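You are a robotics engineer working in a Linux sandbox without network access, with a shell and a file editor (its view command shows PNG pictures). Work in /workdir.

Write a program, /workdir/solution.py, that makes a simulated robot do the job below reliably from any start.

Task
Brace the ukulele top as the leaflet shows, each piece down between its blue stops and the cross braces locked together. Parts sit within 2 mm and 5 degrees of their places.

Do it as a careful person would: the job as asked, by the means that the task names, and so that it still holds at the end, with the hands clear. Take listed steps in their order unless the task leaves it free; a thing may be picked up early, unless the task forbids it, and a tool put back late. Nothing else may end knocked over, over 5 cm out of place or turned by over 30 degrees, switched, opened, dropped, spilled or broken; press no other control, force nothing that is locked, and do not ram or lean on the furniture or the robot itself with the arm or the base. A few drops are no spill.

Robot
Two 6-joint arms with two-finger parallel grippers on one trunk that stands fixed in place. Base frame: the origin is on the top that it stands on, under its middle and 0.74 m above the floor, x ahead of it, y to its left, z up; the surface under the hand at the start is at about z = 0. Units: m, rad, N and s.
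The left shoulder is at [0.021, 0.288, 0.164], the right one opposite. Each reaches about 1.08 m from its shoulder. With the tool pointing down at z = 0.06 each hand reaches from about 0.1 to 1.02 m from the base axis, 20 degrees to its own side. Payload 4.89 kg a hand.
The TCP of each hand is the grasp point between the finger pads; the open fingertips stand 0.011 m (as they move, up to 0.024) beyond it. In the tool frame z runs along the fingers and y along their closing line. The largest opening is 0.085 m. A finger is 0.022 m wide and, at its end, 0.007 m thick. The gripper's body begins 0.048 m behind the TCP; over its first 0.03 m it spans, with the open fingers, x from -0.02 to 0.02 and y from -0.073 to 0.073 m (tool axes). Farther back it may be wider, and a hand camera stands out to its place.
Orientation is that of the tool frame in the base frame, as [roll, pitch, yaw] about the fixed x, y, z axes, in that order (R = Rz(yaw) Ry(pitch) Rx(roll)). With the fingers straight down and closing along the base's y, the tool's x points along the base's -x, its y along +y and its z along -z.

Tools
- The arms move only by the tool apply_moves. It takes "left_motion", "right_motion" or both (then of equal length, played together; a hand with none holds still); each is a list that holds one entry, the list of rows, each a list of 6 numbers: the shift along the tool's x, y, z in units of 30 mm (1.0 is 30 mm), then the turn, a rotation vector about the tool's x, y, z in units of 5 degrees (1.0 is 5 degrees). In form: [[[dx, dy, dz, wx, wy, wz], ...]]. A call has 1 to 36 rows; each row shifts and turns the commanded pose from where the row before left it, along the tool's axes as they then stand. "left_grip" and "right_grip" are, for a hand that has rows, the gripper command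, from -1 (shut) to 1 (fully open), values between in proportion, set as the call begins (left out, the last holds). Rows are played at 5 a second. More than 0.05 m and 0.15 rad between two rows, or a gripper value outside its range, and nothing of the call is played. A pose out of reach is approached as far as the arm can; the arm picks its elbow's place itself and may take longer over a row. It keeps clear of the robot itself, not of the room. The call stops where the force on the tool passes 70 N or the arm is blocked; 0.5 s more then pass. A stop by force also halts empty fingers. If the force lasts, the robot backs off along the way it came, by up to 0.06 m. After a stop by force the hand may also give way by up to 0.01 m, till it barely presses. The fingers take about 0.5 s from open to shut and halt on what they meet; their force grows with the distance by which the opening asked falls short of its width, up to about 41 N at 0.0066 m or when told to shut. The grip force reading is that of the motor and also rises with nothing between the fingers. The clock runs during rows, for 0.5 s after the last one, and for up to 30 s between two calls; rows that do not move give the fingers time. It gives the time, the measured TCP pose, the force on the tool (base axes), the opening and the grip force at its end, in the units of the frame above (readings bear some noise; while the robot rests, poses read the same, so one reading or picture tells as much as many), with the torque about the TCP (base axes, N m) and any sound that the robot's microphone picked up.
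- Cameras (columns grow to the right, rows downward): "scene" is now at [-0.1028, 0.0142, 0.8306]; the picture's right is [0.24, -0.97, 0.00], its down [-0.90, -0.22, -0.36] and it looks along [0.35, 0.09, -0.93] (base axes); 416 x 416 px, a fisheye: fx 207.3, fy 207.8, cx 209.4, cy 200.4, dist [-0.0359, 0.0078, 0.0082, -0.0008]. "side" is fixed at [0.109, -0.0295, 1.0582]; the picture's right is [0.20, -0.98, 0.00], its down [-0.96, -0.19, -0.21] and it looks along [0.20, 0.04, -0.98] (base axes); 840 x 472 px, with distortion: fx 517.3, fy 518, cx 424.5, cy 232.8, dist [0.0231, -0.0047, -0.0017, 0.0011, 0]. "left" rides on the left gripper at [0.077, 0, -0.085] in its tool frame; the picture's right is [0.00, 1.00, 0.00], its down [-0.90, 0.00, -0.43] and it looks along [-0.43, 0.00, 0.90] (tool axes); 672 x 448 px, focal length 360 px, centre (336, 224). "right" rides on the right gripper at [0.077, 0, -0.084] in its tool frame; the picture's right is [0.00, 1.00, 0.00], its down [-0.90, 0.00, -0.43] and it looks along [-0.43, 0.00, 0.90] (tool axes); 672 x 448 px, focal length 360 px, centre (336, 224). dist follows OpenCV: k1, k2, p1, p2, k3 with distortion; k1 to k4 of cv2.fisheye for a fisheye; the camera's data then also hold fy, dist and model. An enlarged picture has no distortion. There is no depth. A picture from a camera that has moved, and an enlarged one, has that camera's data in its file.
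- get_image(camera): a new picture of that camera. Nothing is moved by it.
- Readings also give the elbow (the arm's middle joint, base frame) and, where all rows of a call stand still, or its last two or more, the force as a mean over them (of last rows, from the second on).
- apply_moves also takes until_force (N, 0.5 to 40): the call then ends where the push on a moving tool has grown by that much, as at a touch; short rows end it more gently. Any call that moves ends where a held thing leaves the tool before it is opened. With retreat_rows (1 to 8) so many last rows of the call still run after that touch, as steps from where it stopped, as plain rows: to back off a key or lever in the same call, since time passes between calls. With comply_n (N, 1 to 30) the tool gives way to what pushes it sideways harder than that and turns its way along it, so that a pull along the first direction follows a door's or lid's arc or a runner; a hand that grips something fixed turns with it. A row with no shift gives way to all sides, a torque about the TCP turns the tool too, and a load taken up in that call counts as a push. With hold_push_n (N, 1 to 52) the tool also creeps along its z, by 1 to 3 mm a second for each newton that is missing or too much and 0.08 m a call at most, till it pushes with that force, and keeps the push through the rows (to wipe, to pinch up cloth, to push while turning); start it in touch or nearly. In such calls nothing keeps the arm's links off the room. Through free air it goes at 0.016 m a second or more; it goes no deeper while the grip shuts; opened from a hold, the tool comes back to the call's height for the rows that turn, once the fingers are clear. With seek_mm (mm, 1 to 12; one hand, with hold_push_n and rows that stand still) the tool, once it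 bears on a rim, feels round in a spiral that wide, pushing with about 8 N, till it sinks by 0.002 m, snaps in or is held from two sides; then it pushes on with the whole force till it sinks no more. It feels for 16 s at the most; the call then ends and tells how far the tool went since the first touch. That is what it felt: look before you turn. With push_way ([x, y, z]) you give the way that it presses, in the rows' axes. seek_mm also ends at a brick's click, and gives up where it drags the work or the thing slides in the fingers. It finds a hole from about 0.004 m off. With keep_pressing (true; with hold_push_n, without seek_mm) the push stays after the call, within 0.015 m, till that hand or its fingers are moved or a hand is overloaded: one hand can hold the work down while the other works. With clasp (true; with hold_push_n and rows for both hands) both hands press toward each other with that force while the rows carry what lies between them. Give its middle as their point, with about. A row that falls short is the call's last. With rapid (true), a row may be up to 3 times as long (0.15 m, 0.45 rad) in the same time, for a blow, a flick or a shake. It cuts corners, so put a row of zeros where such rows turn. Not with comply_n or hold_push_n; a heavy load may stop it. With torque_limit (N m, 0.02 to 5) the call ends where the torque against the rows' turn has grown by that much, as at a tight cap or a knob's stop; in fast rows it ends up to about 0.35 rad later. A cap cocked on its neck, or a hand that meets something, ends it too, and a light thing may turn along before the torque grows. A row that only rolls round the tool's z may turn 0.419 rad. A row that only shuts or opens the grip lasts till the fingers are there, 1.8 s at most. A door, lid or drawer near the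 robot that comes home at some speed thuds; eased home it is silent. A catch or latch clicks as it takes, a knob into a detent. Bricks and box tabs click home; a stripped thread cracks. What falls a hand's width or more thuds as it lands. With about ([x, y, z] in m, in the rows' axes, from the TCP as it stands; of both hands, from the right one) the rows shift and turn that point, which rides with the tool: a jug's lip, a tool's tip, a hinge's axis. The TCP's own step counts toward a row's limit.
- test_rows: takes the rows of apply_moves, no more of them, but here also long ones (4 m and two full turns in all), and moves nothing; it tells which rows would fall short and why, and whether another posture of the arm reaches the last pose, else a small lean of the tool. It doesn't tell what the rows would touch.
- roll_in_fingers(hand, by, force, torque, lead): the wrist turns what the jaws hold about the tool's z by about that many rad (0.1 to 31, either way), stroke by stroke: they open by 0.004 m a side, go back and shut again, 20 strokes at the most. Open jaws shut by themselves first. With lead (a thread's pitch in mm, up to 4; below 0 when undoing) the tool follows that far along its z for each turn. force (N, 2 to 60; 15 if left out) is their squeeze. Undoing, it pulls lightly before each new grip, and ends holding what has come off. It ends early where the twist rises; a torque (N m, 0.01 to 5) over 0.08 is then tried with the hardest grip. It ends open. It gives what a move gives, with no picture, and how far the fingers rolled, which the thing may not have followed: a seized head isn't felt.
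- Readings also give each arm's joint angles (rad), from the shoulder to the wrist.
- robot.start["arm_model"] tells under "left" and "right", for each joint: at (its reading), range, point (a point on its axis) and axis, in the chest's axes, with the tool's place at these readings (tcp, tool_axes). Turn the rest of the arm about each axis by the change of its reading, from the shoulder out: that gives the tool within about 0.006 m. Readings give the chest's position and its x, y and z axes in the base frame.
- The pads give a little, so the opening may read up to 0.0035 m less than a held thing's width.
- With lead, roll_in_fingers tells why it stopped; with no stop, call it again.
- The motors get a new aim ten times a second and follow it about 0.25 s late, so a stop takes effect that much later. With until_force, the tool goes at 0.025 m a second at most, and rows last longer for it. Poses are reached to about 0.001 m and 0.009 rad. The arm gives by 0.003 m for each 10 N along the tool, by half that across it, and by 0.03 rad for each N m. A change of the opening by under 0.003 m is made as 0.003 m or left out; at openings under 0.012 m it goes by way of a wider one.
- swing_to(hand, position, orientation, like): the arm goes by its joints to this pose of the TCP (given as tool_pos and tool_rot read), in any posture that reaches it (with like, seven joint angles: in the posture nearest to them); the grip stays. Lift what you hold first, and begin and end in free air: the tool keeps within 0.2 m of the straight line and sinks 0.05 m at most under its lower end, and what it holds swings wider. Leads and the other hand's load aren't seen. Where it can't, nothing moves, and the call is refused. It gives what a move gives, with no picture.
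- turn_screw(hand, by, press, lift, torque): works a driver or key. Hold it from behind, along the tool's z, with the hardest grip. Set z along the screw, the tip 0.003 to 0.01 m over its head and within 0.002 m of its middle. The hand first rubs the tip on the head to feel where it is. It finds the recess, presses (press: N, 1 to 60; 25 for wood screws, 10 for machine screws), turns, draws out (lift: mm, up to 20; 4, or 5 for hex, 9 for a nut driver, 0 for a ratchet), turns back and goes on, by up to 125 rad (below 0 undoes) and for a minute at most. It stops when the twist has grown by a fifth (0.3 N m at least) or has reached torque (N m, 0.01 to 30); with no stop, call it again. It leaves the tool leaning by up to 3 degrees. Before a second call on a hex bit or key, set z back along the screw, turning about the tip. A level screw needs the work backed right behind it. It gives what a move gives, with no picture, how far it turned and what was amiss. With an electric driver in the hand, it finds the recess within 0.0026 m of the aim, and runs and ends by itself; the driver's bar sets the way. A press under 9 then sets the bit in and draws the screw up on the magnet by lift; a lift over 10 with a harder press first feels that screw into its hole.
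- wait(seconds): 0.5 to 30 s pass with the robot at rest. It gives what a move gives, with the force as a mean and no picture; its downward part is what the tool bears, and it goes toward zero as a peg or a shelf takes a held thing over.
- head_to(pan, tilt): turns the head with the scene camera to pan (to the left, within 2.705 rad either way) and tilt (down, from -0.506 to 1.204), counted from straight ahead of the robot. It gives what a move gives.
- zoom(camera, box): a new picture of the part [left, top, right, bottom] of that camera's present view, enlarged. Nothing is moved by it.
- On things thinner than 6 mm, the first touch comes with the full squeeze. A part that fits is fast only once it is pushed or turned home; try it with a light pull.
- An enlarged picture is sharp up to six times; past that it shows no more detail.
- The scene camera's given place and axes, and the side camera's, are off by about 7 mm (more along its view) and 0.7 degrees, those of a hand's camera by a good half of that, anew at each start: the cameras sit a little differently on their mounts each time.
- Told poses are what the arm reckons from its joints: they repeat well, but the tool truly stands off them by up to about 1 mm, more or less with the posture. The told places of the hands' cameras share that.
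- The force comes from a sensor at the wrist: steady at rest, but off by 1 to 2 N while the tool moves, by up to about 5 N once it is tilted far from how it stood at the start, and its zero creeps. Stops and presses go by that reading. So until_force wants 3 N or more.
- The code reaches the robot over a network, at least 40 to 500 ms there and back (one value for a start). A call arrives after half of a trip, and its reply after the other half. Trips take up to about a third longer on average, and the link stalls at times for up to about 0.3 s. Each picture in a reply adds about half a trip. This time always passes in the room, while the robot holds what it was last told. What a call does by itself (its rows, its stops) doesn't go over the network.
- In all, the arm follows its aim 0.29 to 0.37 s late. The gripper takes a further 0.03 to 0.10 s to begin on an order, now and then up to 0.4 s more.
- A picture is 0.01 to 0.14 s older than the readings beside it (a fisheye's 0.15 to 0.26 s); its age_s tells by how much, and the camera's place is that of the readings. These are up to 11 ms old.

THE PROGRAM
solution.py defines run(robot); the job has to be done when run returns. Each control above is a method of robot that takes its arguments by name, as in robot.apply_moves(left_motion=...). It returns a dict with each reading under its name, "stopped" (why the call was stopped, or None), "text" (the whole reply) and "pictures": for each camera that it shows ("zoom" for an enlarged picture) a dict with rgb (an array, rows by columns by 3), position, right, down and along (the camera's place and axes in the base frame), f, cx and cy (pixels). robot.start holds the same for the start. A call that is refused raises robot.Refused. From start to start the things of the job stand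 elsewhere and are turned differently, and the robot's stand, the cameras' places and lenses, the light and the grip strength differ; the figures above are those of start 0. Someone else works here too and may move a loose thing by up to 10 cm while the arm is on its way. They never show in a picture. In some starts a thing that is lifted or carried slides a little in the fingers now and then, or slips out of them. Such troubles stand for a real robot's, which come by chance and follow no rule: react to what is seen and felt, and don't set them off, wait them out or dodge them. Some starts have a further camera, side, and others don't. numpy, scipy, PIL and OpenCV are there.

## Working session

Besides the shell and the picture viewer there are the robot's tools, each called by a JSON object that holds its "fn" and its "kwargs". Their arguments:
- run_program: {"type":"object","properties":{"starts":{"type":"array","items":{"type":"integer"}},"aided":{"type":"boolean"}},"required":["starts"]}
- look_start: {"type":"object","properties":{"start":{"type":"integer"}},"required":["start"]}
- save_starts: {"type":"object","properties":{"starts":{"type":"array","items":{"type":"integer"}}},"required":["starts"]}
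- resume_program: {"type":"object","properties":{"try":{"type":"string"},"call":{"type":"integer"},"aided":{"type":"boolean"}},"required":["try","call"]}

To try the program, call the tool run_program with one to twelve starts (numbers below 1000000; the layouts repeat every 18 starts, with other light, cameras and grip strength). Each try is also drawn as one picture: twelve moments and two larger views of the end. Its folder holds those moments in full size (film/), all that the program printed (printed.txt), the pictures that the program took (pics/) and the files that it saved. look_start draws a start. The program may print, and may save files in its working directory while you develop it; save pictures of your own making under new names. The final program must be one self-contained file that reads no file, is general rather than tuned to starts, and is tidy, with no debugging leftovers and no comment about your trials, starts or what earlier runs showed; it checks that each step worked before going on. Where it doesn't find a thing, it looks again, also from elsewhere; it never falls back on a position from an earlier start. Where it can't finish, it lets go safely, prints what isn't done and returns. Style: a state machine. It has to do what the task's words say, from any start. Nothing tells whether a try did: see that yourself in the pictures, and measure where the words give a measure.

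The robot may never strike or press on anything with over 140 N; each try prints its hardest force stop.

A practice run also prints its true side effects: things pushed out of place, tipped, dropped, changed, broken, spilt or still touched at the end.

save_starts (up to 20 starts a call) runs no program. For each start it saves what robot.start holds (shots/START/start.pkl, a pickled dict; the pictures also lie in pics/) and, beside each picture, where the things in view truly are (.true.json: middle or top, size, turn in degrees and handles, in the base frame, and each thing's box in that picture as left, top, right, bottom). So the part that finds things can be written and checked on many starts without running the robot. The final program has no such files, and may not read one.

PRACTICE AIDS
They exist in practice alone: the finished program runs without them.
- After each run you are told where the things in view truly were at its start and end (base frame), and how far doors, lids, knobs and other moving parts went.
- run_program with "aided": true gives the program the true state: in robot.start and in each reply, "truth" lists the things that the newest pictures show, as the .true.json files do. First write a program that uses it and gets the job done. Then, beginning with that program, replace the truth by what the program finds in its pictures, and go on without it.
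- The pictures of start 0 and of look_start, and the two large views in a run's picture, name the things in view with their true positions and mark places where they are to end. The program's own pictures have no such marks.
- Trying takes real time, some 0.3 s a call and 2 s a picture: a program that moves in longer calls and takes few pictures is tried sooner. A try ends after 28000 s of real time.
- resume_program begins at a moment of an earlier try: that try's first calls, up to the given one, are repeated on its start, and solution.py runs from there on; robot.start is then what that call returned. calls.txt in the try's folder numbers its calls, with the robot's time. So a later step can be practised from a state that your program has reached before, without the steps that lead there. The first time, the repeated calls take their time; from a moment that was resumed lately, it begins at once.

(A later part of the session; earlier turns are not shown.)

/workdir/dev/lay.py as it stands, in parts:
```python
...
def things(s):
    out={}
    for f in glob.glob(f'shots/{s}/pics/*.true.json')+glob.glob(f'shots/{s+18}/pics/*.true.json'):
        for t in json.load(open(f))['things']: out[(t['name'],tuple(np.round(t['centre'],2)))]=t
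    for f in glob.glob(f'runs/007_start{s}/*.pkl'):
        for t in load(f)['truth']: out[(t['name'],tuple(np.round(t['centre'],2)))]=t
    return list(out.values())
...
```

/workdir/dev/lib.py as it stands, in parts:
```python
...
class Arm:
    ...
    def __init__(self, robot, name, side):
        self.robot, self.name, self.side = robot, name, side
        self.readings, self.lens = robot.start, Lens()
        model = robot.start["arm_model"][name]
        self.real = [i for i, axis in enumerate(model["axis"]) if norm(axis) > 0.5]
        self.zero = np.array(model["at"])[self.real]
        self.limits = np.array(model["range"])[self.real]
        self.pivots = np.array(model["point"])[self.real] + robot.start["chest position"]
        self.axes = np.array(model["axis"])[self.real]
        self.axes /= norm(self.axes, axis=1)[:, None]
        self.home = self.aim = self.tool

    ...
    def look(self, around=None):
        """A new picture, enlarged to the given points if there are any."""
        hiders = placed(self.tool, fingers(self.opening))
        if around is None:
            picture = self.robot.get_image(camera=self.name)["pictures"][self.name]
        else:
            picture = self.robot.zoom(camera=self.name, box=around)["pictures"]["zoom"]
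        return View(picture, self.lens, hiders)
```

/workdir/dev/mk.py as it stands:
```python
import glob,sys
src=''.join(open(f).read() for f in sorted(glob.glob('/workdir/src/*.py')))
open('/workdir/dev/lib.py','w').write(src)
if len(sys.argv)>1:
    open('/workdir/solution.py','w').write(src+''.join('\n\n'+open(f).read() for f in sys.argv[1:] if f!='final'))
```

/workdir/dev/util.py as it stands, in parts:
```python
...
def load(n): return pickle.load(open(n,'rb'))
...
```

```bash
cd /workdir && cat dev/proto.py dev/lay.py dev/tile.py dev/pk2png.py
```

```text
def run(robot):
    robot = _Spy(robot)
    L, R = Arm(robot, 'left', 1), Arm(robot, 'right', -1)
    robot.arms = {'left': L, 'right': R}
    parts = kit(); stops = [s for p in parts for s in p.stops]
    tr = {t['name'].replace('ukulele ', ''): t for t in robot.start['truth']}
    def high(a):
        T = a.aim.copy(); T[2, 3] = 0.36; return T
    def park(a): a.go(high(a), hanging(0.36, 0.4 * a.side, 0.36, math.pi))
    park(L); park(R)
    for a in (R, L):
        s = a.side
        a.go(hanging(0.36, 0.27 * s, 0.36, -s * math.pi / 2)); a.look()
        a.go(hanging(0.36, 0.05 - 0.03 * s, 0.36, -s * math.pi / 2)); V = [a.look()]
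        B = find_board(V[0], parts)
        if s > 0:
            a.go(hanging(B[0,3]-0.03, B[1,3]+0.03, 0.34, math.pi) @ twist(ry=-0.5)); leaf = find_leaflet(a.look(), B)
        a.go(hanging(B[0,3], B[1,3], 0.3, s * math.pi / 2),hanging(B[0,3], B[1,3], 0.2, s * math.pi / 2)); V.append(a.look())
        a.go(hanging(B[0,3], B[1,3], 0.2, math.pi),hanging(B[0,3], B[1,3], 0.12, math.pi)); V.append(a.look())
        B, sup = fit(V[:2], 'stop', stops, B, (10, 10, 0.3, 0.05, 0.05, 3), 0.012, calibrate=True)
        B, sup = fit(V, 'stop', stops, B, (10, 10, 0.3, 0.05, 0.05, 3), 0.004, calibrate=True)
        log('board', xyz(B), sup, mmdeg(offset(np.eye(4), a.lens.mount)), [mmdeg(offset(B,fit([v],'stop',stops,B,(3,3,3,0,0,1),0.003)[0]))[[0,1,2,5]] for v in V])
        a.board = B
        park(a)
    for p in parts:
        t = tr[p.name]; p.at = pose(*t['centre'][:2], p.foot, t['yaw'] * DEG)
    for p in parts:
        a = R if p.wood == 'spruce' else L
        park(L if a is R else R)
        log('=====', p.name)
        others = placed(a.board, [BOARD] + stops) + placed(leaf, [LEAFLET]) + [s for q in parts if q is not p for s in placed(q.at, q.solids)]
        depth = {'rosewood': 0.0038, 'spruce': p.size[2] - 0.003, 'mahogany': 0.022}[p.wood]
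        best = None
        for turn in ((0,) if p.notch else (0, 2) if p.wood != 'mahogany' else (0, 1, 2, 3)):
            w = p.size[1 - turn % 2]
            G = hanging(0.018 if p.notch else 0, 0, p.size[2] - depth + tip(w), turn * math.pi / 2)
            for S in (0,) if p.notch else (0, math.pi):
                slot = p.place @ pose(yaw=S)
                A, Z = p.at @ G, a.board @ slot @ G
                if not (a.reaches(A) and a.reaches(Z)): continue
                c = min(clearance(placed(A, fingers(round(w + 0.012,4)) + HAND), others), clearance(placed(Z, fingers(round(w + 0.008,4)) + HAND), others[37:]), 0.012)
                sc = c - 0.001 * abs(wrap(heading(Z) - math.pi)) - 0.0005 * abs(wrap(heading(A) - math.pi)) - 0.002 * (turn % 2)
                if best is None or sc > best[0]: best = (sc, c, G, slot, w)
        log('grasp', best and best[:2])
        if best is None or best[1] < 0: log('skip'); continue
        _, _, G, slot, w = best
        V = []
        if p.notch:
            for h in (math.pi / 2, -math.pi / 2):
                T = p.at @ pose(yaw=h) @ hanging(0.125 - 0.077, 0, 0.13, 0)
                if a.reaches(T) and clearance(placed(T, fingers(0.085) + HAND), others) > 0.01:
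                    a.go(high(a), raised(T, 0.23), T, opening=0.085); v = a.look(); V.append(v)
                    p.at, sup = fit([v], p.wood, p.solids, p.at, (5, 5, 1, 0, 0, 5), 0.004)
                    u = v.project(p.at[:3, 3] + [0, 0, 0.008]); z = a.look([int(u[0] - 112), int(u[1] - 75), int(u[0] + 112), int(u[1] + 75)])
                    log('notch', sup, [[round(notch_seen(k, q, p.at @ pose(yaw=S)), 2) for q in parts[1:3] for S in (0, math.pi)] for k in (v, z)])
                    break
        A = p.at @ G
        T = A.copy(); T[2, 3] = 0.36
        a.go(high(a), T, raised(A, 0.09), opening=w + 0.012); v = a.look()
        at, sup = fit([v], p.wood, p.solids, p.at, (5, 5, 1, 0, 0, 5), 0.005)
        log('pre', mmdeg(offset(p.at, at)), sup)
        if sup < 0.4: log('not there'); continue
        p.at = at; p.at[2, 3] = p.foot
        A = p.at @ G
        a.go(raised(A, depth + 0.02))
        if a.feel(A, 6): log('touched')
        a.grip(0)
        held = inverse(a.tool) @ p.at; held[1, 3] = 0
        held = inverse(G)
        Z = a.board @ slot @ G
        hover = 0.02 if p.notch == 'down' else 0.01
        up = 0.06 + 0.021 if p.wood != 'spruce' else 0.06
        T1 = A.copy(); T1[2, 3] = G[2, 3] + up; T2 = Z.copy(); T2[2, 3] = G[2, 3] + up
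        a.go(T1, pace=0.02); a.look()
        a.go(T2, raised(Z, hover), pace=0.025)
        if a.opening < w - 0.004: log('LOST'); a.look(); a.go(high(a), opening=0.085); a.look(); continue
        done = [s for q in parts if q is not p for s in placed(q.at, q.solids)]
        for attempt in range(3):
            v = a.look()
            P, sp = fit([v], p.wood, p.solids, a.tool @ held, (5, 5, 1.5, 1, 3, 1.5), 0.008)
            B, sb = fit([v], 'stop', stops, a.board, (3, 3, 1.5, 0, 0, 0.7), 0.004, hiders=done + placed(P, p.solids))
            log('inhand', mmdeg(offset(a.tool @ held, P)), round(sp, 2), 'board', mmdeg(offset(a.board, B)), round(sb, 2), 'rel', mmdeg(offset(B @ slot, P)))
            e = offset(B @ slot, P)
            fix = B @ slot @ inverse(pose(e[0], e[1], 0, e[5])) @ inverse(B @ slot)
            Z = fix @ a.tool; Z[2, 3] = (a.board @ slot @ G)[2, 3]
            Z = hanging(*Z[:3, 3], heading(Z))
            a.go(raised(Z, hover + 0.004), raised(Z, hover - 0.002), pace=0.004)
            hit = a.feel(raised(Z, -0.004), 8, 0.002)
            d = a.tool[2, 3] - Z[2, 3]
            log('seat', hit, mmdeg(offset(Z, a.tool)))
            if d < 0.0015: break
            a.look()
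            a.go(raised(Z, hover), pace=0.004)
        a.grip(w + 0.008)
        p.at = B @ slot
        a.go(raised(Z, 0.07), pace=0.015); v = a.look()
        P, sp = fit([v], p.wood, p.solids, p.at, (5, 5, 3, 1, 3, 3), 0.005, hiders=placed(B, stops))
        B, sb = fit([v], 'stop', stops, a.board, (3, 3, 1.5, 0, 0, 0.7), 0.004, hiders=done + placed(P, p.solids))
        log('after', mmdeg(offset(B @ slot, P)), round(sp, 2), round(sb, 2))
        top = B @ slot @ pose(-0.023 if p.notch == 'down' else 0, 0, p.size[2] + tip(0)); top = hanging(*top[:3, 3], heading(Z))
        a.go(raised(top, 0.04), opening=0); a.go(raised(top, 0.008))
        hit = a.feel(raised(top, -0.006), 8, 0.002)
        log('press', hit, mmdeg(offset(top, a.tool)))
        a.go(raised(top, 0.05))
    park(L)
    L.go(hanging(B[0,3], B[1,3], 0.3, math.pi), opening=0.085); L.look(); park(L)
from util import *
import json,glob
def things(s):
    out={}
    for f in glob.glob(f'shots/{s}/pics/*.true.json')+glob.glob(f'shots/{s+18}/pics/*.true.json'):
        for t in json.load(open(f))['things']: out[(t['name'],tuple(np.round(t['centre'],2)))]=t
    for f in glob.glob(f'runs/007_start{s}/*.pkl'):
        for t in load(f)['truth']: out[(t['name'],tuple(np.round(t['centre'],2)))]=t
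    return list(out.values())
def solid(t):
    l,w,h=np.array(t['size'])*500
    return placed(pose(*t['centre'],t['yaw']*DEG),[box(-l,l,-w,w,-h,h)])[0]
names=[p.name for p in kit()]
if __name__=='__main__':
  ims=[]
  for s in range(18):
    th=things(s); im=np.full((400,560,3),255,np.uint8)
    f=lambda P:np.int32(np.c_[280-P[:,1]*350,330-P[:,0]*350])
    for t in th:
        S=solid(t); part=t['name'].replace('ukulele ','') in names
        col=(0,0,220) if part else (200,0,0) if t['size'][2]>0.05 else (120,120,120)
        cv2.polylines(im,[cv2.convexHull(f(S.corners))],True,col,1,cv2.LINE_AA)
    for y in (.42,-.42): cv2.circle(im,tuple(f(np.array([[.06,y]]))[0]),26,(0,0,0))
    cv2.putText(im,str(s),(270,380),0,.8,(0,0,0),2)
    ims.append(im[30:390,20:540])
    tall=[(round(solid(t).gap(np.array([*p['centre'][:2],0.02]))*1000),p['name'][-12:],t['name'],t['centre'][:2]) for p in th if p['name'].replace('ukulele ','') in names for t in th if t['size'][2]>0.02 and t['name'].replace('ukulele ','') not in names]
    print(s,[x for x in sorted(tall) if x[0]<125])
  cv2.imwrite('view/a.png',cv2.resize(np.vstack([np.hstack(ims[i:i+3]) for i in range(0,18,3)]),None,fx=.85,fy=.85,interpolation=cv2.INTER_AREA))
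import sys, cv2, numpy as np
out=sys.argv[1]; cols=int(sys.argv[2]); fs=sys.argv[3:]
ims=[cv2.imread(f) for f in fs]
h=max(i.shape[0] for i in ims); w=max(i.shape[1] for i in ims)
ims=[cv2.copyMakeBorder(i,0,h-i.shape[0],0,w-i.shape[1],cv2.BORDER_CONSTANT) for i in ims]
while len(ims)%cols: ims.append(np.zeros_like(ims[0]))
g=np.vstack([np.hstack(ims[j:j+cols]) for j in range(0,len(ims),cols)])
s=min(1,1700/g.shape[1],1700/g.shape[0])
if s<1: g=cv2.resize(g,None,fx=s,fy=s,interpolation=cv2.INTER_AREA)
cv2.imwrite(out,g)
import sys, pickle, cv2, numpy as np
out=sys.argv[1]; cols=int(sys.argv[2]); sc=float(sys.argv[3]); fs=sys.argv[4:]
ims=[cv2.resize(pickle.load(open(f,'rb'))['pic']['rgb'][...,::-1],None,fx=sc,fy=sc,interpolation=cv2.INTER_AREA) for f in fs]
while len(ims)%cols: ims.append(np.zeros_like(ims[0]))
cv2.imwrite(out,np.vstack([np.hstack(ims[j:j+cols]) for j in range(0,len(ims),cols)]))
```

```bash
cd /workdir && python3 dev/mk.py && cd dev && cd .. && PYTHONPATH=dev python3 dev/lay.py; cat dev/t3.py dev/t6.py; cat runs/013_start0/log.txt | head -40; cat shots/0/pics/*scene*.true.json | head -c 3500
```

```text
from util import *
import json
parts=kit(); stops=[s for p in parts for s in p.stops]
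def truth(s):
    return {t['name'].replace('ukulele ',''):t for c in ('scene','side') for t in json.load(open(f'shots/{s}/pics/000_{c}.true.json'))['things'] if t['name']!='leaflet'}
def calib(s,h):
    lens=Lens()
    z=mkview(f'runs/007_start{s}/{h}_zone0.pkl',lens)
    V=[mkview(f'runs/007_start{s}/{h}_board{i}.pkl',lens) for i in range(3)]
    T=find_board(V[1],parts)
    T,sup=fit(V,'stop',stops,T,(10,10,0.3,0.05,0.05,3),0.008,calibrate=True)
    T,sup=fit(V,'stop',stops,T,(10,10,0.3,0.05,0.05,3),0.003,calibrate=True)
    return lens,T
if __name__=='__main__':
  for s in range(12):
    tr=truth(s)
    for h in ('left','right'):
        lens,B=calib(s,h)
        v=mkview(f'runs/007_start{s}/{h}_near.pkl',lens)
        T,sup=fit([v],'stop',stops,B,(3,3,3,0,0,1),0.003)
        out=f'{s}{h[0]} near {mmdeg(offset(B,T))[[0,1,2,5]]} {sup:.2f}'
        t0=time.time()
        for n in ('zone0','zone1','near'):
            v=mkview(f'runs/007_start{s}/{h}_{n}.pkl',lens)
            out+=' |'
            for p in parts:
                if (p.wood=='spruce')!=(h=='right') or p.notch=='down': continue
                sz=p.size.copy()
                if p.wood=='spruce': sz[2]=0.0075
                for T in find_footprints(v,p.wood,sz,p.foot):
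                    T,sup=fit([v],p.wood,p.solids,T,(5,5,0,0,0,5),0.004)
                    e=min(norm(np.array(t['centre'][:2])-T[:2,3]) for k,t in tr.items() if k in [q.name for q in parts] and abs(t['size'][0]-p.size[0])<.001)
                    if e>0.004 and sup<0.2: pass
                    elif e>0.004 or sup<0.75: out+=f' {p.name[:3]}:{e*1000:.1f}/{sup:.2f}'
                    else: out+=' '+p.name[0]
        print(out,round(time.time()-t0,1))
from util import *
parts=kit(); stops=[s for p in parts for s in p.stops]
R='runs/008_start0/'
M={'left':[2.62,2.98,-3.83,0.2,0.19,0.31],'right':[-3.22,0.41,-1.24,-0.41,0.08,-0.12]}
lens={}
for h,n in (('left',5),('right',1)):
    lens[h]=Lens(); mkview(R+f'v{n:03d}.pkl',lens[h]); m=np.array(M[h]); lens[h].mount=twist(*m[:3]*MM,*m[3:]*DEG)
ims=[]
if __name__=='__main__':
  for n,h,k in ((12,'left',0),(26,'right',2),(39,'left',4),(21,'right',1)):
    p=parts[k]; v=mkview(R+f'v{n:03d}.pkl',lens[h],p.size[1]+(0.008 if n==21 else 0))
    t=[t for t in v.d['truth'] if t['name'].endswith(p.name)][0]
    T0=pose(*t['centre'][:2],t['centre'][2]-p.size[2]/2,t['yaw']*DEG)
    T,sup=fit([v],p.wood,p.solids,T0,(5,5,1.5,1,3,1.5),0.005); print(mmdeg(offset(T0,T)),sup)
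    T1,sup=fit([v],p.wood,p.solids,T0,(5,5,0,0,0,1.5),0.005); print(mmdeg(offset(T0,T1)),sup)
    a=draw(v,[(placed(T1,p.solids),(255,255,0)),(placed(T,p.solids),(0,0,255))],2)[:800,400:950]
    b=cv2.resize(np.uint8(255*np.dstack([v.maps[p.wood]]*3)),None,fx=1,fy=1)[:400,200:475]
    ims.append(a)
  cv2.imwrite('view/a.png',cv2.resize(np.hstack(ims),None,fx=.8,fy=.8,interpolation=cv2.INTER_AREA))
reach True [-0.45 -0.56  2.61  1.64  0.88 -0.6 ]
  #1 t212 r [310.5 -222.9 133.2 179.7] e[1.5 0.2 -0.4 -0.2 -0.3 0.1] F[0.1 2.7 -2.4] w8.0 g41 
reachL [(True, array([0.72, 0.44, 2.01, 3.02, 1.01, 0.88])), (True, array([ 0.72,  0.44,  2.01,  3.02,  1.01, -2.26]))]
  #2 t219 l [359.4 0.1 359.7 0.0] e[-0.6 -0.1 0.3 0.1 -0.1 0.0] F[0.1 0.5 -0.1] w29.9 g0 
  #3 t222 l [357.9 -133.9 188.4 -0.1] e[-0.8 -0.3 -0.0 0.2 0.1 -0.1] F[-0.9 0.9 -1.1] w29.9 g0 
  #4 pic v001 left | lower ([0.334, 0.0, 0.029], -45.0, 0) | upper ([0.329, -0.206, 0.116], 179.0, 45) | strai ([0.514, -0.248, 0.008], -68.0, 0) | bridg ([0.318, -0.058, 0.023], 0.0, 0) | neck  ([0.226, 0.274, 0.026], 115.0, 0) | end b ([0.417, 0.282, 0.029], -70.0, 0)
-0.045 every row is in reach
-0.03 every row is in reach
-0.02 every row is in reach
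-0.01 every row is in reach
0.0 every row is in reach
0.018 every row is in reach
  #5 t227 l [358.1 -190.5 131.0 -0.1] e[-0.6 -0.6 0.6 0.2 0.1 -0.1] F[-1.0 1.4 -1.1] w29.9 g0 
  #6 t228 l [358.1 -190.5 131.2 -0.1] e[-0.6 -0.4 0.4 0.2 0.1 -0.1] F[-1.1 0.8 -0.7] w16.1 g41 
  #7 pic v002 left | upper ([0.329, -0.206, 0.115], 180.0, 45)
  #8 pic v003 right
  #9 t230 r [310.4 -222.8 132.9 179.7] e[1.6 0.1 -0.1 -0.1 -0.3 0.1] F[0.0 2.8 -2.0] w23.9 g0 
  #10 t232 r [309.9 -279.1 189.6 179.7] e[2.1 0.4 -0.0 -0.1 -0.3 0.1] F[0.5 2.8 -2.2] w23.9 g0 
  #11 pic v004 left
{"time_s": 0.0, "things": [{"name": "lower cross brace", "centre": [0.279, -0.179, 0.008], "size": [0.194, 0.008, 0.016], "yaw": -3.0, "tilt": 0, "foot_top_z": [0.0, 0.016], "box": [267, 181, 277, 221]}, {"name": "upper cross brace", "centre": [0.25, -0.283, 0.008], "size": [0.194, 0.008, 0.016], "yaw": -17.0, "tilt": 0, "foot_top_z": [0.0, 0.016], "box": [284, 194, 300, 230]}, {"name": "straight brace", "centre": [0.514, -0.248, 0.008], "size": [0.14, 0.008, 0.015], "yaw": -68.0, "tilt": 0, "foot_top_z": [0.0, 0.015], "box": [277, 158, 301, 164]}, {"name": "bridge plate", "centre": [0.327, 0.303, 0.012], "size": [0.064, 0.024, 0.005], "yaw": -84.0, "tilt": 0, "foot_top_z": [0.009, 0.014], "box": [164, 164, 178, 171]}, {"name": "ukulele neck block", "centre": [0.226, 0.274, 0.026], "size": [0.044, 0.028, 0.052], "yaw": 115.0, "tilt": 0, "foot_top_z": [0.0, 0.052], "box": [164, 179, 175, 191]}, {"name": "ukulele end block", "centre": [0.417, 0.282, 0.029], "size": [0.052, 0.014, 0.058], "yaw": -70.0, "tilt": 0, "foot_top_z": [0.0, 0.058], "box": [175, 145, 188, 155]}, {"name": "leaflet", "centre": [0.582, 0.081, 0.133], "size": [0.42, 0.193, 0.265], "yaw": -88.0, "tilt": 0, "foot_top_z": [0.0, 0.265], "box": [184, 84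, 288, 160]}, {"name": "bridge plate rest", "centre": [0.327, 0.303, 0.005], "size": [0.048, 0.04, 0.009], "yaw": -84.0, "tilt": 0, "foot_top_z": [0.0, 0.009]}, {"name": "wing nut", "centre": [0.368, -0.39, 0.009], "size": [0.034, 0.014, 0.018], "yaw": -54.0, "tilt": 0, "foot_top_z": [0.0, 0.018]}, {"name": "wing nut", "centre": [0.318, -0.39, 0.009], "size": [0.034, 0.014, 0.018], "yaw": -66.0, "tilt": 0, "foot_top_z": [0.0, 0.018]}]}Traceback (most recent call last):
  File "/workdir/dev/lay.py", line 1, in <module>
    from util import *
  File "/workdir/dev/util.py", line 3, in <module>
    from lib import *
  File "/workdir/dev/lib.py", line 5, in <module>
    import cv2
ModuleNotFoundError: No module named 'cv2'
```

View /workdir/start0/pics/000_side.png

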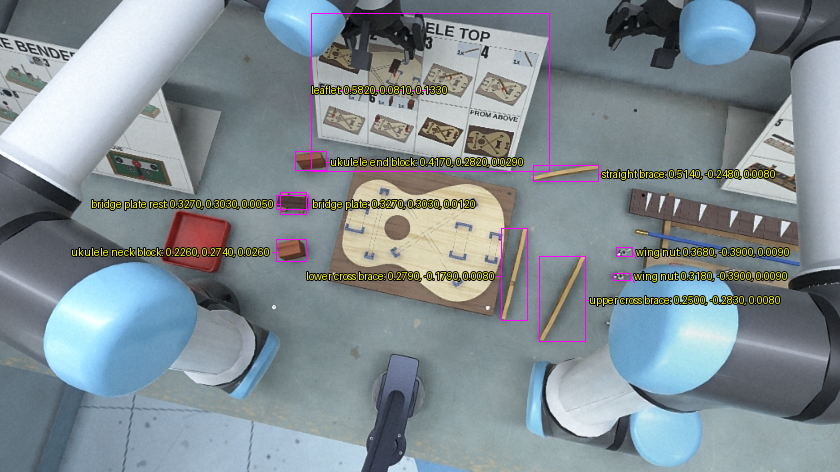

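View /workdir/view/a.png

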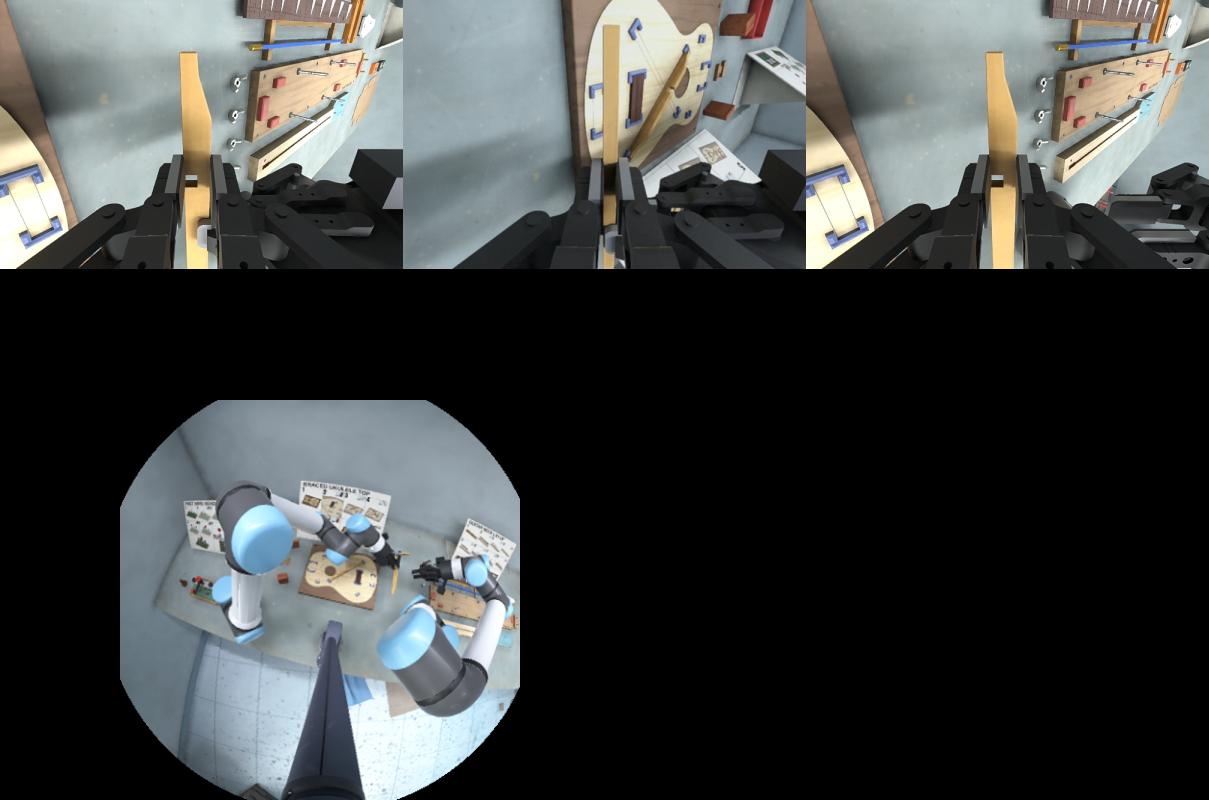

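```bash
cd /workdir && echo $PYTHONPATH; python3 dev/lay.py | cut -c1-250
```

```text
0 [(61, 'le end block', 'leaflet', [0.582, 0.081]), (112, 'bridge plate', 'scrap tray', [0.203, 0.47]), (116, 'raight brace', 'leaflet', [0.582, 0.081])]
1 [(56, 'e neck block', 'leaflet', [0.684, 0.02]), (65, 'raight brace', 'leaflet', [0.684, 0.02]), (119, 'le end block', 'leaflet', [0.684, 0.02])]
2 [(53, 'le end block', 'leaflet', [0.601, 0.089]), (69, 'e neck block', 'scrap tray', [0.203, 0.57]), (109, 'raight brace', 'leaflet', [0.601, 0.089])]
3 [(77, 'raight brace', 'leaflet', [0.665, 0.026])]
4 [(80, 'le end block', 'leaflet', [0.672, 0.169])]
5 [(100, 'raight brace', 'leaflet', [0.667, 0.125])]
6 [(52, 'raight brace', 'leaflet', [0.686, 0.084]), (91, 'e neck block', 'leaflet', [0.686, 0.084])]
7 [(91, 'raight brace', 'leaflet', [0.66, 0.028]), (118, 'bridge plate', 'scrap tray', [0.253, 0.47])]
8 [(57, 'le end block', 'leaflet', [0.677, 0.091]), (64, 'raight brace', 'leaflet', [0.677, 0.091])]
9 [(86, 'raight brace', 'leaflet', [0.698, 0.108])]
10 [(76, 'e neck block', 'scrap tray', [0.203, 0.57])]
11 [(71, 'raight brace', 'leaflet', [0.692, 0.07]), (76, 'e neck block', 'leaflet', [0.692, 0.07])]
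12 [(88, 'le end block', 'leaflet', [0.663, 0.115])]
13 [(82, 'e neck block', 'leaflet', [0.661, 0.1])]
14 [(89, 'le end block', 'leaflet', [0.679, 0.161])]
15 [(97, 'raight brace', 'leaflet', [0.633, 0.01]), (118, 'le end block', 'leaflet', [0.633, 0.01])]
16 [(67, 'raight brace', 'leaflet', [0.666, 0.023]), (88, 'le end block', 'leaflet', [0.666, 0.023])]
17 []
```

View /workdir/view/a.png

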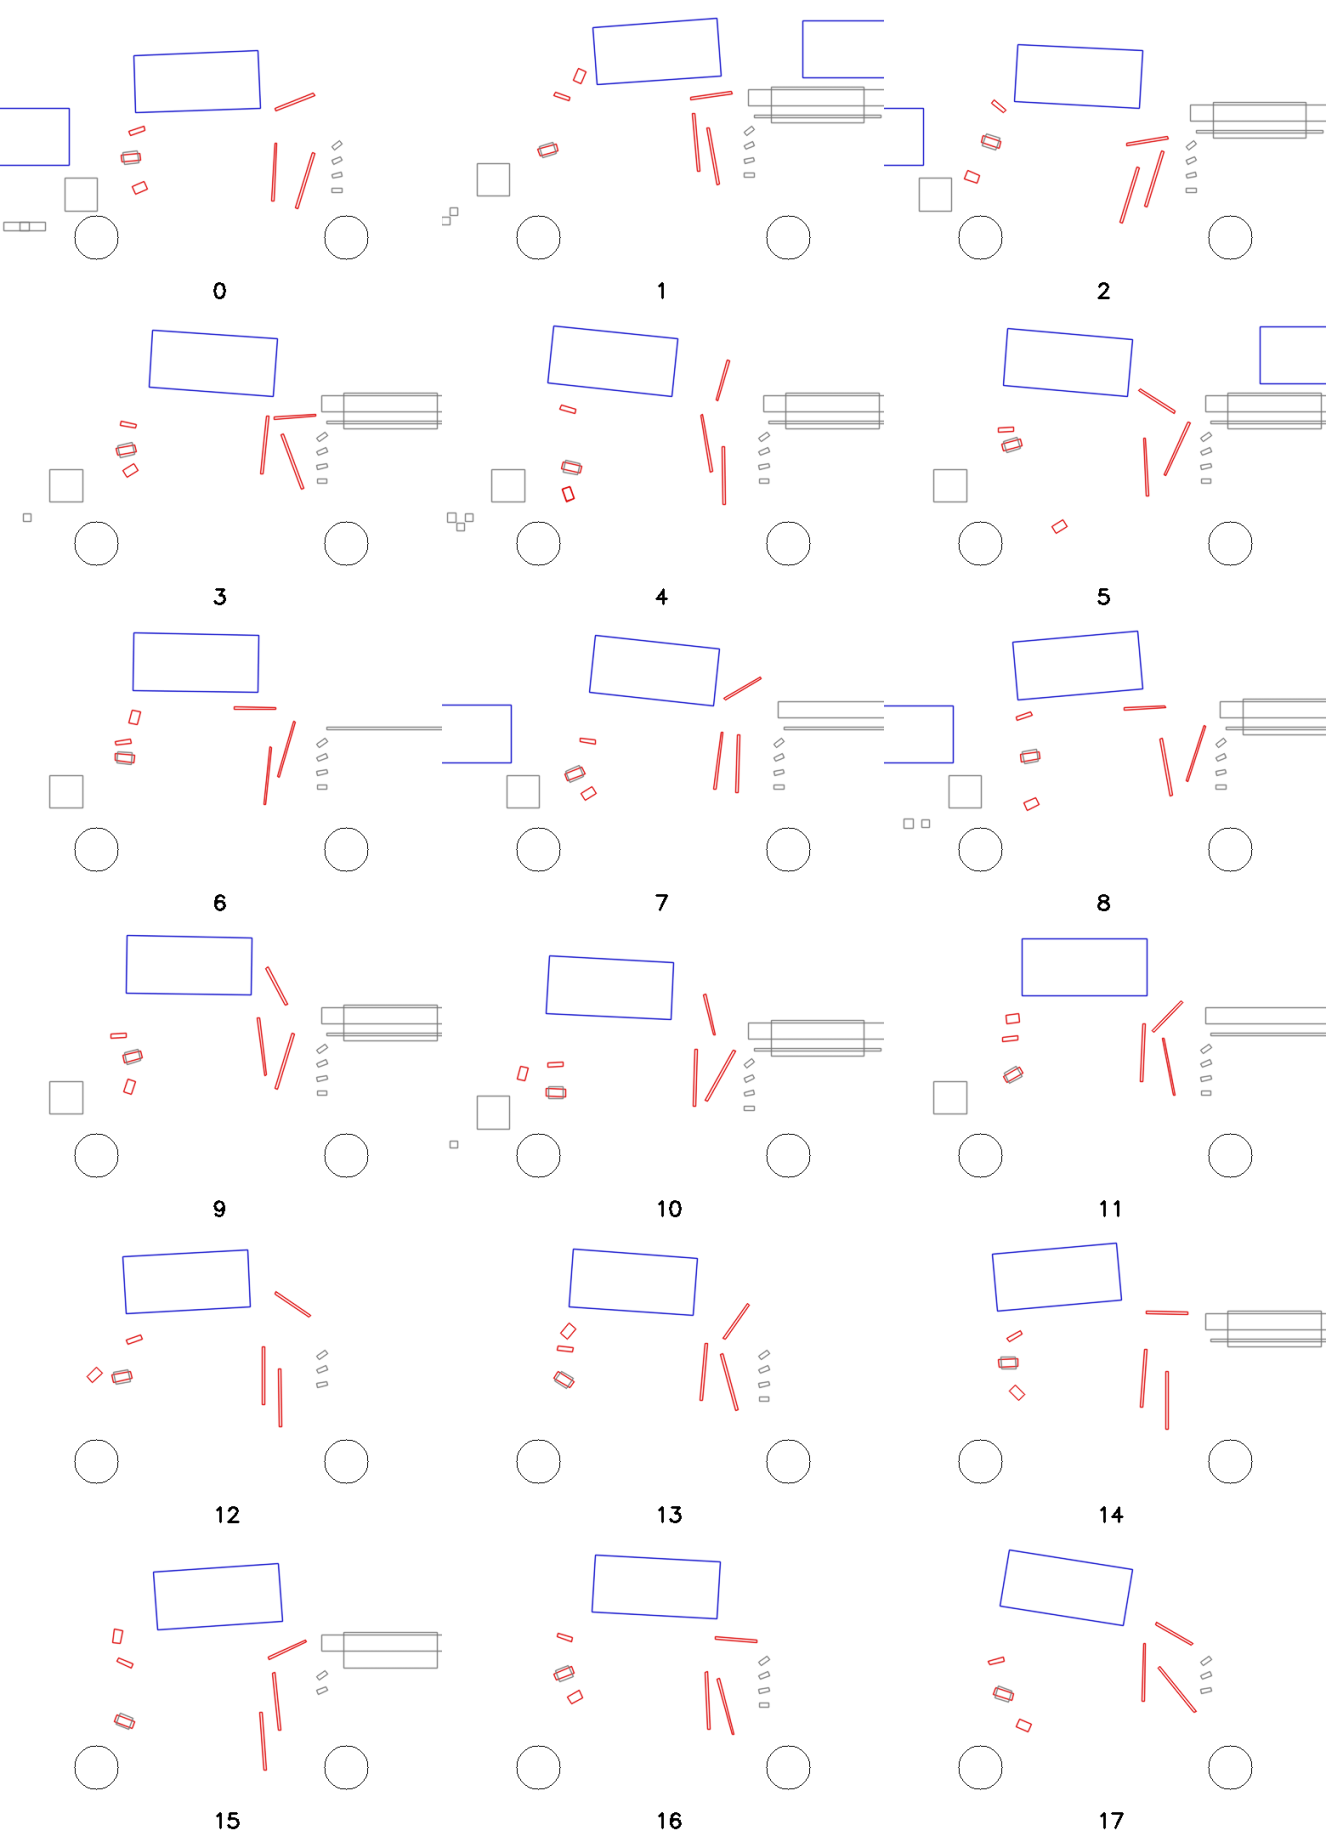

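```bash
cd /workdir && cat > dev/q1.py <<'E'
from lay import *
seen={}
for s in range(18):
    for t in things(s):
        n=t['name']
        if n.replace('ukulele ','') in names: continue
        seen.setdefault(n,[]).append((*t['centre'],*t['size'],t['foot_top_z'][1]))
for n,v in seen.items():
    v=np.array(v); print(n,len(v),'c',v[:,:2].min(0),v[:,:2].max(0),'size',v[0,3:6],'top',v[:,6].max())
st=load('shots/0/start.pkl'); m=st['arm_model']['right']
print(np.array(m['point'])+st['chest position'], np.array(m['axis']), m['tcp'], m['range'])
print({k:(v if k!='rgb' else v.shape) for k,v in st['pictures']['left'].items()})
for f in sorted(glob.glob('runs/008_start0/v*.pkl'))[:45]:
    d=load(f); 
    if d['pic']['f']>400: print(f,d['pic']['rgb'].shape,{k:v for k,v in d['pic'].items() if k!='rgb'})
E
python3 dev/q1.py; grep -h -i "stopp\|push\|sank\|gave way" runs/009_start0/log.txt runs/010_start0/log.txt | cut -c1-220 | head -12; grep -h "press\|seat\|inhand\|after\|board" runs/008_start0/log.txt | grep -v '#' | cut -c1-220
```

```text
leaflet 24 c [ 0.4  -0.73] [0.7  0.82] size [0.42 0.19 0.27] top 0.265
bridge plate rest 18 c [0.21 0.25] [0.39 0.39] size [0.05 0.04 0.01] top 0.009
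wing nut 64 c [ 0.22 -0.39] [ 0.42 -0.29] size [0.03 0.01 0.02] top 0.018
scrap tray 12 c [0.2  0.47] [0.25 0.57] size [0.11 0.11 0.03] top 0.03
crank thumb nut 3 c [0.1  0.66] [0.15 0.71] size [0.03 0.03 0.01] top 0.113
top strap 1 c [0.1  0.66] [0.1  0.66] size [0.14 0.03 0.01] top 0.062
drilled fretboard 12 c [ 0.48 -0.62] [ 0.53 -0.52] size [0.47 0.05 0.01] top 0.018
fretboard rest 10 c [ 0.45 -0.62] [ 0.5  -0.52] size [0.31 0.12 0.01] top 0.012
truss rod 12 c [ 0.41 -0.62] [ 0.47 -0.52] size [0.43 0.01 0.01] top 0.021
strap thumb nut 5 c [0.1 0.6] [0.15 0.7 ] size [0.03 0.03 0.01] top 0.077
guide roller 2 c [0.11 0.68] [0.11 0.73] size [0.03 0.03 0.02] top 0.048
[[ 0.06 -0.42  0.16]
 [ 0.06 -0.28  0.16]
 [ 0.06 -0.28  0.16]
 [ 0.17 -0.41  0.58]
 [ 0.55 -0.41  0.51]
 [ 0.55 -0.28  0.51]
 [ 0.65 -0.28  0.41]] [[ 0.    0.    1.  ]
 [-0.01  1.    0.  ]
 [ 0.    0.    0.  ]
 [-0.01  1.    0.  ]
 [ 0.01 -1.    0.  ]
 [-1.   -0.01 -0.  ]
 [ 0.    0.   -1.  ]] [0.6533, -0.2813, 0.1082] [[-2.96706, 2.96706], [-1.65806, 1.95477], [0.0, 0.0], [0.03491, 2.86234], [-1.15192, 4.76475], [-2.96706, 2.96706], [-3.05433, 3.05433]]
{'position': array([0.47, 0.14, 0.39]), 'right': array([ 0.,  1., -0.]), 'down': array([0.9 , 0.  , 0.43]), 'along': array([ 0.43, -0.  , -0.9 ]), 'f': 359.7, 'cx': 336.0, 'cy': 224.0, 'age_s': 0.044, 'rgb': (448, 672, 3)}
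runs/008_start0/v017.pkl (448, 672, 3) {'position': array([ 0.28, -0.05,  0.21]), 'right': array([ 1.  , -0.04,  0.  ]), 'down': array([-0.04, -0.9 ,  0.43]), 'along': array([-0.01, -0.43, -0.9 ]), 'f': 1074.3, 'cx': 327.0, 'cy': 125.4, 'age_s': 0.048}
runs/008_start0/v023.pkl (448, 672, 3) {'position': array([ 0.29, -0.16,  0.21]), 'right': array([ 0.96, -0.29,  0.01]), 'down': array([-0.27, -0.86,  0.43]), 'along': array([-0.12, -0.41, -0.9 ]), 'f': 1074.3, 'cx': 324.1, 'cy': 125.4, 'age_s': 0.05}
--- 1.6 0 push
  #11 t323 l [316.9 -126.1 81.3 -178.9] e[2.8 -0.0 -0.1 0.0 -1.2 -1.6] F[1.0 0.3 0.8] w14.0 g41 row 3 (left hand): it sank and bears again, or is
--- 0 1.6 push
  #23 t350 l [318.0 -125.4 81.0 -180.0] e[0.1 -0.9 6.0 0.8 -0.0 -0.5] F[-0.4 0.2 1.9] w14.0 g41 row 3 (left hand): it sank and bears again, or is
--- -1.5 -1.5 push
  #35 t378 l [317.8 -126.7 80.8 179.5] e[-1.2 0.9 5.7 -0.3 -0.3 -0.0] F[0.2 -0.1 1.5] w14.0 g41 row 3 (left hand): it sank and bears again, or is
0.267 -0.287 -17 {'stopped': None, 'text': "right hand would fall short: row 9 (row 9: the arm would meet the robot's body; short by 0.01 m and 0.0 rad; no clear posture reaches the last pose from here; it does with the 
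0.267 -0.287 163 {'stopped': None, 'text': "right hand would fall short: row 6 (row 6: the arm would meet the robot's body; short by 0.01 m and 0.0 rad; no clear posture reaches the last pose from here; it does with the 
0.3 -0.287 -17 {'stopped': None, 'text': 'every row is in reach', 'every row is in reach': '', 'pictures': {}}
0.2 -0.25 0 {'stopped': None, 'text': "right hand would fall short: row 9, 10 (row 9: the arm would meet the robot's body; short by 0.008 m and 0.0 rad; no clear posture reaches the last pose from here; it does with the 
  #9 t234 r [288.7 -11.4 52.5 -134.9] e[-2.4 0.8 6.1 0.2 1.3 0.1] F[-1.1 -1.0 2.3] w8.0 g41 row 3 (right hand): it sank and bears again, or i
stopped in row 3 (right hand): it sank and bears again, or is held from two sides; the commanded pose is now the measured one
board [318.33  16.82  20.79 -90.01] 1.0 [-3.22  0.41 -1.24 -0.41  0.08 -0.12] [array([ 0.3 , -0.1 , -0.92,  0.02]), array([-0.04, -0.01, -0.33,  0.  ]), array([-0.01, -0.01,  0.07, -0.  ])]
board [318.15  16.02  20.76 -90.31] 1.0 [ 2.62  2.98 -3.83  0.2   0.19  0.31] [array([-0.04,  0.  , -0.55, -0.01]), array([ 0.07, -0.01, -0.15, -0.01]), array([-0.01, -0.01,  0.03,  0.  ])]
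inhand [ 2.08 -0.26 -0.5  -0.06  2.79 -0.21] 1.0 board [0.18 0.54 0.15 0.   0.   0.02] 1.0 rel [ 1.65  0.24  9.46  0.01  2.66 -0.29]
seat True [-0.95  0.05 -2.5   0.02 -0.11  0.01]
inhand [-0.23  0.26  0.16 -0.02 -0.49 -0.  ] 1.0 board [-0.1   0.17  0.25  0.    0.    0.01] 1.0 rel [-3.01  0.72 10.12 -0.07 -0.33  0.21]
seat True [ 0.91 -0.16 -0.    0.02 -0.   -0.21]
after [-1.2  -0.17  1.22 -0.08  0.63 -0.11] 1.0 1.0
press True [0.04 0.54 1.67 0.09 0.   0.31]
inhand [-0.09  1.05 -0.03 -0.27  0.9  -0.1 ] 1.0 board [-0.41  0.06  0.43 -0.   -0.   -0.  ] 0.97 rel [-1.1   0.19  9.47  0.04  0.51  0.34]
seat True [ 0.32 -0.01  0.06 -0.21 -0.57  0.06]
after [-0.48 -0.12 -3.48  0.38 -0.83  0.02] 0.0 0.97
press True [-0.1  -0.19  1.5  -0.03  0.11  0.06]
inhand [-1.02  0.72 -1.79  0.35  4.06 -0.28] 1.0 board [ 0.09  0.11  0.22  0.   -0.    0.01] 0.99 rel [-0.65 -0.24 18.25  0.07  3.76  0.12]
seat True [ -0.44   0.7  -11.75  -0.32  -0.29  -0.12]
inhand [-1.5   0.59 -2.05 -0.21  5.77 -0.23] 1.0 board [-0.11  0.18  0.21  0.   -0.    0.02] 0.99 rel [ 0.57 -0.24 17.63 -0.38  5.3   0.16]
seat True [-0.14 -0.38 -3.75  0.21  0.69 -0.04]
inhand [-1.02  0.63 -1.33  0.38  4.6  -0.45] 1.0 board [ 0.16  0.16  0.06  0.   -0.   -0.02] 0.99 rel [ 1.12  0.32 18.25  0.51  4.53 -0.07]
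seat True [ 0.35  0.06 -4.05  0.09  0.    0.18]
after [-0.48  0.16 -2.28  0.08  1.67  0.1 ] 0.81 0.99
press True [ 0.58  0.36  1.52 -0.21 -0.4  -0.16]
inhand [-1.19  0.67 -0.81 -0.18  2.37  0.81] 1.0 board [-0.19  0.38 -0.34 -0.   -0.    0.02] 0.97 rel [-2.01  0.59  8.36  0.    2.53  0.67]
seat True [ 0.    0.22 -3.93 -0.32 -0.    0.3 ]
inhand [ 0.54  0.34 -1.33 -0.16  0.13  0.48] 1.0 board [-0.2   0.62 -0.5  -0.   -0.    0.02] 0.97 rel [ 1.61 -0.5   9.7  -0.39  0.06 -0.12]
seat True [-0.11  0.09 -3.13  0.21 -0.23  0.12]
inhand [ 0.24  0.24 -0.84 -0.11  0.16  0.51] 1.0 board [ 0.07  0.43 -0.17 -0.   -0.    0.04] 0.99 rel [-0.68 -0.11 10.06 -0.23  0.49  0.17]
seat True [-0.12  0.1   0.17  0.02  0.23 -0.17]
after [-0.6  -0.21 -1.37 -0.06  0.92 -0.68] 1.0 0.94
press True [ 0.19 -0.12  1.55  0.02  0.23 -0.29]
```

```bash
cd /workdir && sed -n 1,40p runs/010_start0/log.txt | cut -c1-200; cat dev/x3.py | head -50
```

```text
0.267 -0.287 -17 {'stopped': None, 'text': "right hand would fall short: row 9 (row 9: the arm would meet the robot's body; short by 0.01 m and 0.0 rad; no clear posture reaches the last pose from her
0.267 -0.287 163 {'stopped': None, 'text': "right hand would fall short: row 6 (row 6: the arm would meet the robot's body; short by 0.01 m and 0.0 rad; no clear posture reaches the last pose from her
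0.3 -0.287 -17 {'stopped': None, 'text': 'every row is in reach', 'every row is in reach': '', 'pictures': {}}
0.2 -0.25 0 {'stopped': None, 'text': "right hand would fall short: row 9, 10 (row 9: the arm would meet the robot's body; short by 0.008 m and 0.0 rad; no clear posture reaches the last pose from her
0.026 0.2 xxxx .xxx 
0.026 0.22 xxxx xxxx 
0.026 0.24 xxxx xxxx 
0.026 0.26 .... .... 
0.026 0.28 .... .... 
0.055 0.2 xxxx .xxx 
0.055 0.22 xxxx xxxx 
0.055 0.24 .... .... 
0.055 0.26 .... .... 
0.055 0.28 .... .... 
--- 1.4 0 comply
  #1 t215 r [287.7 -13.0 70.9 -135.1] e[-0.5 0.5 -0.2 -0.1 -0.3 0.3] F[-0.1 0.1 0.5] w8.0 g41 
  #2 t217 r [287.5 -14.1 64.8 -134.8] e[0.4 -0.1 -0.1 0.2 -0.0 -0.0] F[-0.5 0.1 0.3] w8.0 g41 
  #3 t219 r [288.5 -13.2 60.2 -134.8] e[-0.9 -0.2 -10.5 0.2 -0.2 0.0] F[0.3 -0.3 1.9] w8.0 g40 row 7 (right hand): the force on the tool changed
  #4 t222 r [287.6 -13.8 57.9 -134.8] e[-0.1 0.1 2.3 0.1 -1.3 0.0] F[0.3 1.7 8.1] w8.0 g41 
  #5 pic v001 right | lower ([0.335, 0.0, 0.029], -45.0, 5) | upper ([0.301, -0.001, 0.034], -135.0, 4) | strai ([0.514, -0.248, 0.008], -68.0, 0) | bridg ([0.318, -0.058, 0.023], 0.0, 0) | neck  ([0.
--- 1.4 0 seek
  #6 t224 r [287.7 -14.4 66.7 -134.9] e[0.5 -0.5 4.0 -0.2 -0.0 0.1] F[-0.5 0.0 0.1] w8.0 g41 
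  #7 t225 r [287.5 -13.7 64.9 -134.9] e[0.2 0.1 -0.2 0.3 0.2 0.1] F[-0.7 0.0 0.3] w8.0 g41 
  #8 t228 r [287.7 -12.8 58.6 -134.7] e[-0.6 0.6 -8.9 -0.1 -0.4 -0.1] F[-0.3 -0.2 0.1] w8.0 g41 row 8 (right hand): the force on the tool changed
  #9 t234 r [288.7 -11.4 52.5 -134.9] e[-2.4 0.8 6.1 0.2 1.3 0.1] F[-1.1 -1.0 2.3] w8.0 g41 row 3 (right hand): it sank and bears again, or i
stopped in row 3 (right hand): it sank and bears again, or is held from two sides; the commanded pose is now the measured one
  #10 pic v002 right | lower ([0.334, 0.0, 0.029], -45.0, 0) | upper ([0.302, 0.0, 0.029], -135.0, 0)
--- 0 1.4 comply
  #11 t237 r [287.9 -11.9 70.3 -134.9] e[-0.0 -0.3 0.4 -0.1 -0.3 0.1] F[-0.2 0.2 -0.4] w8.0 g41 
  #12 t239 r [287.9 -12.1 65.2 -134.9] e[0.1 -0.4 -0.5 -0.1 -0.3 0.1] F[-0.4 0.1 0.0] w8.0 g40 
  #13 t241 r [288.3 -11.8 59.6 -134.9] e[-0.4 -0.5 -9.9 0.1 0.4 0.1] F[-0.7 -0.1 1.6] w8.0 g40 row 7 (right hand): the force on the tool changed
  #14 t243 r [288.0 -11.8 58.3 -134.8] e[-0.2 -0.0 1.3 0.1 -0.8 0.0] F[-1.2 -0.2 8.4] w8.0 g41 
  #15 pic v003 right | lower ([0.334, 0.0, 0.028], -45.0, 1) | upper ([0.302, 0.001, 0.035], -135.0, 2)
--- 0 1.4 seek
  #16 t245 r [287.5 -12.4 67.2 -134.4] e[0.6 -0.3 3.5 -0.1 0.3 -0.4] F[-0.7 -0.3 -0.2] w8.0 g41 
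  #17 t247 r [287.4 -11.8 64.5 -134.9] e[0.3 0.2 0.2 -0.1 0.3 0.1] F[-0.8 -0.7 -0.2] w8.0 g41 
  #18 t249 r [287.9 -11.8 58.9 -134.8] e[-0.1 -0.2 -9.2 0.2 -0.2 0.0] F[-0.1 -0.4 1.4] w8.0 g41 row 7 (right hand): the force on the tool changed
  #19 t267 r [288.7 -12.1 51.7 -135.1] e[-0.6 -1.1 7.2 -0.5 -0.3 0.3] F[-5.2 -0.7 7.9] w8.0 g41 
None
  #20 pic v004 right | lower ([0.334, 0.0, 0.029], -45.0, 0) | upper ([0.302, 0.0, 0.029], -135.0, 0)
def run(robot):
    robot = _Spy(robot); L, R = _resume(robot); a = R
    out = open('x.txt', 'w')
    def E(): return mmdeg(offset(a.aim, a.tool))
    def show(name, L):
        L = np.array(L); print(name, file=out)
        for k in (0, 1, 2, 3, 4, 5): print('   ', 'xyzRPY'[k], f1(L[:, k]), file=out)
    Z = hanging(0.2887, -0.0127, 0.12, -134.8 * DEG)
    a.go(Z)
    l = []
    for i in range(8): a.go(raised(Z, 0.01), pace=0.005); l.append(E()); a.go(Z, pace=0.005); l.append(E())
    show('updown', l); l = []
    for i in range(12): a.play([raised(a.aim, -0.0015)] * 2); l.append(E())
    show('steps1.5', l); l = []
    for i in range(8): a.play([a.aim] * 2); l.append(E())
    show('still', l); l = []
    for i in range(6): a.go(Z, pace=0.005); l.append(E()); a.feel(raised(Z, -0.012), 5, 0.002); l.append(E())
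    show('go/feel', l); l = []
    for i in range(12): a.play([a.aim @ pose(0.0003)] * 2); l.append(E())
    show('x0.3', l); l = []
    for i in range(12): a.play([a.aim @ pose(0.0003, 0, 0.0012)] * 2); l.append(E())
    show('x0.3+z1.2', l); l = []
    for i in range(8): a.play([raised(a.aim, 0.003), a.aim, a.aim]); l.append(E())
    show('bob', l); l = []
    for i in range(8): a.play([a.aim @ pose(yaw=0.2 * DEG)] * 2); l.append(E())
    show('yaw0.2', l); l = []
```

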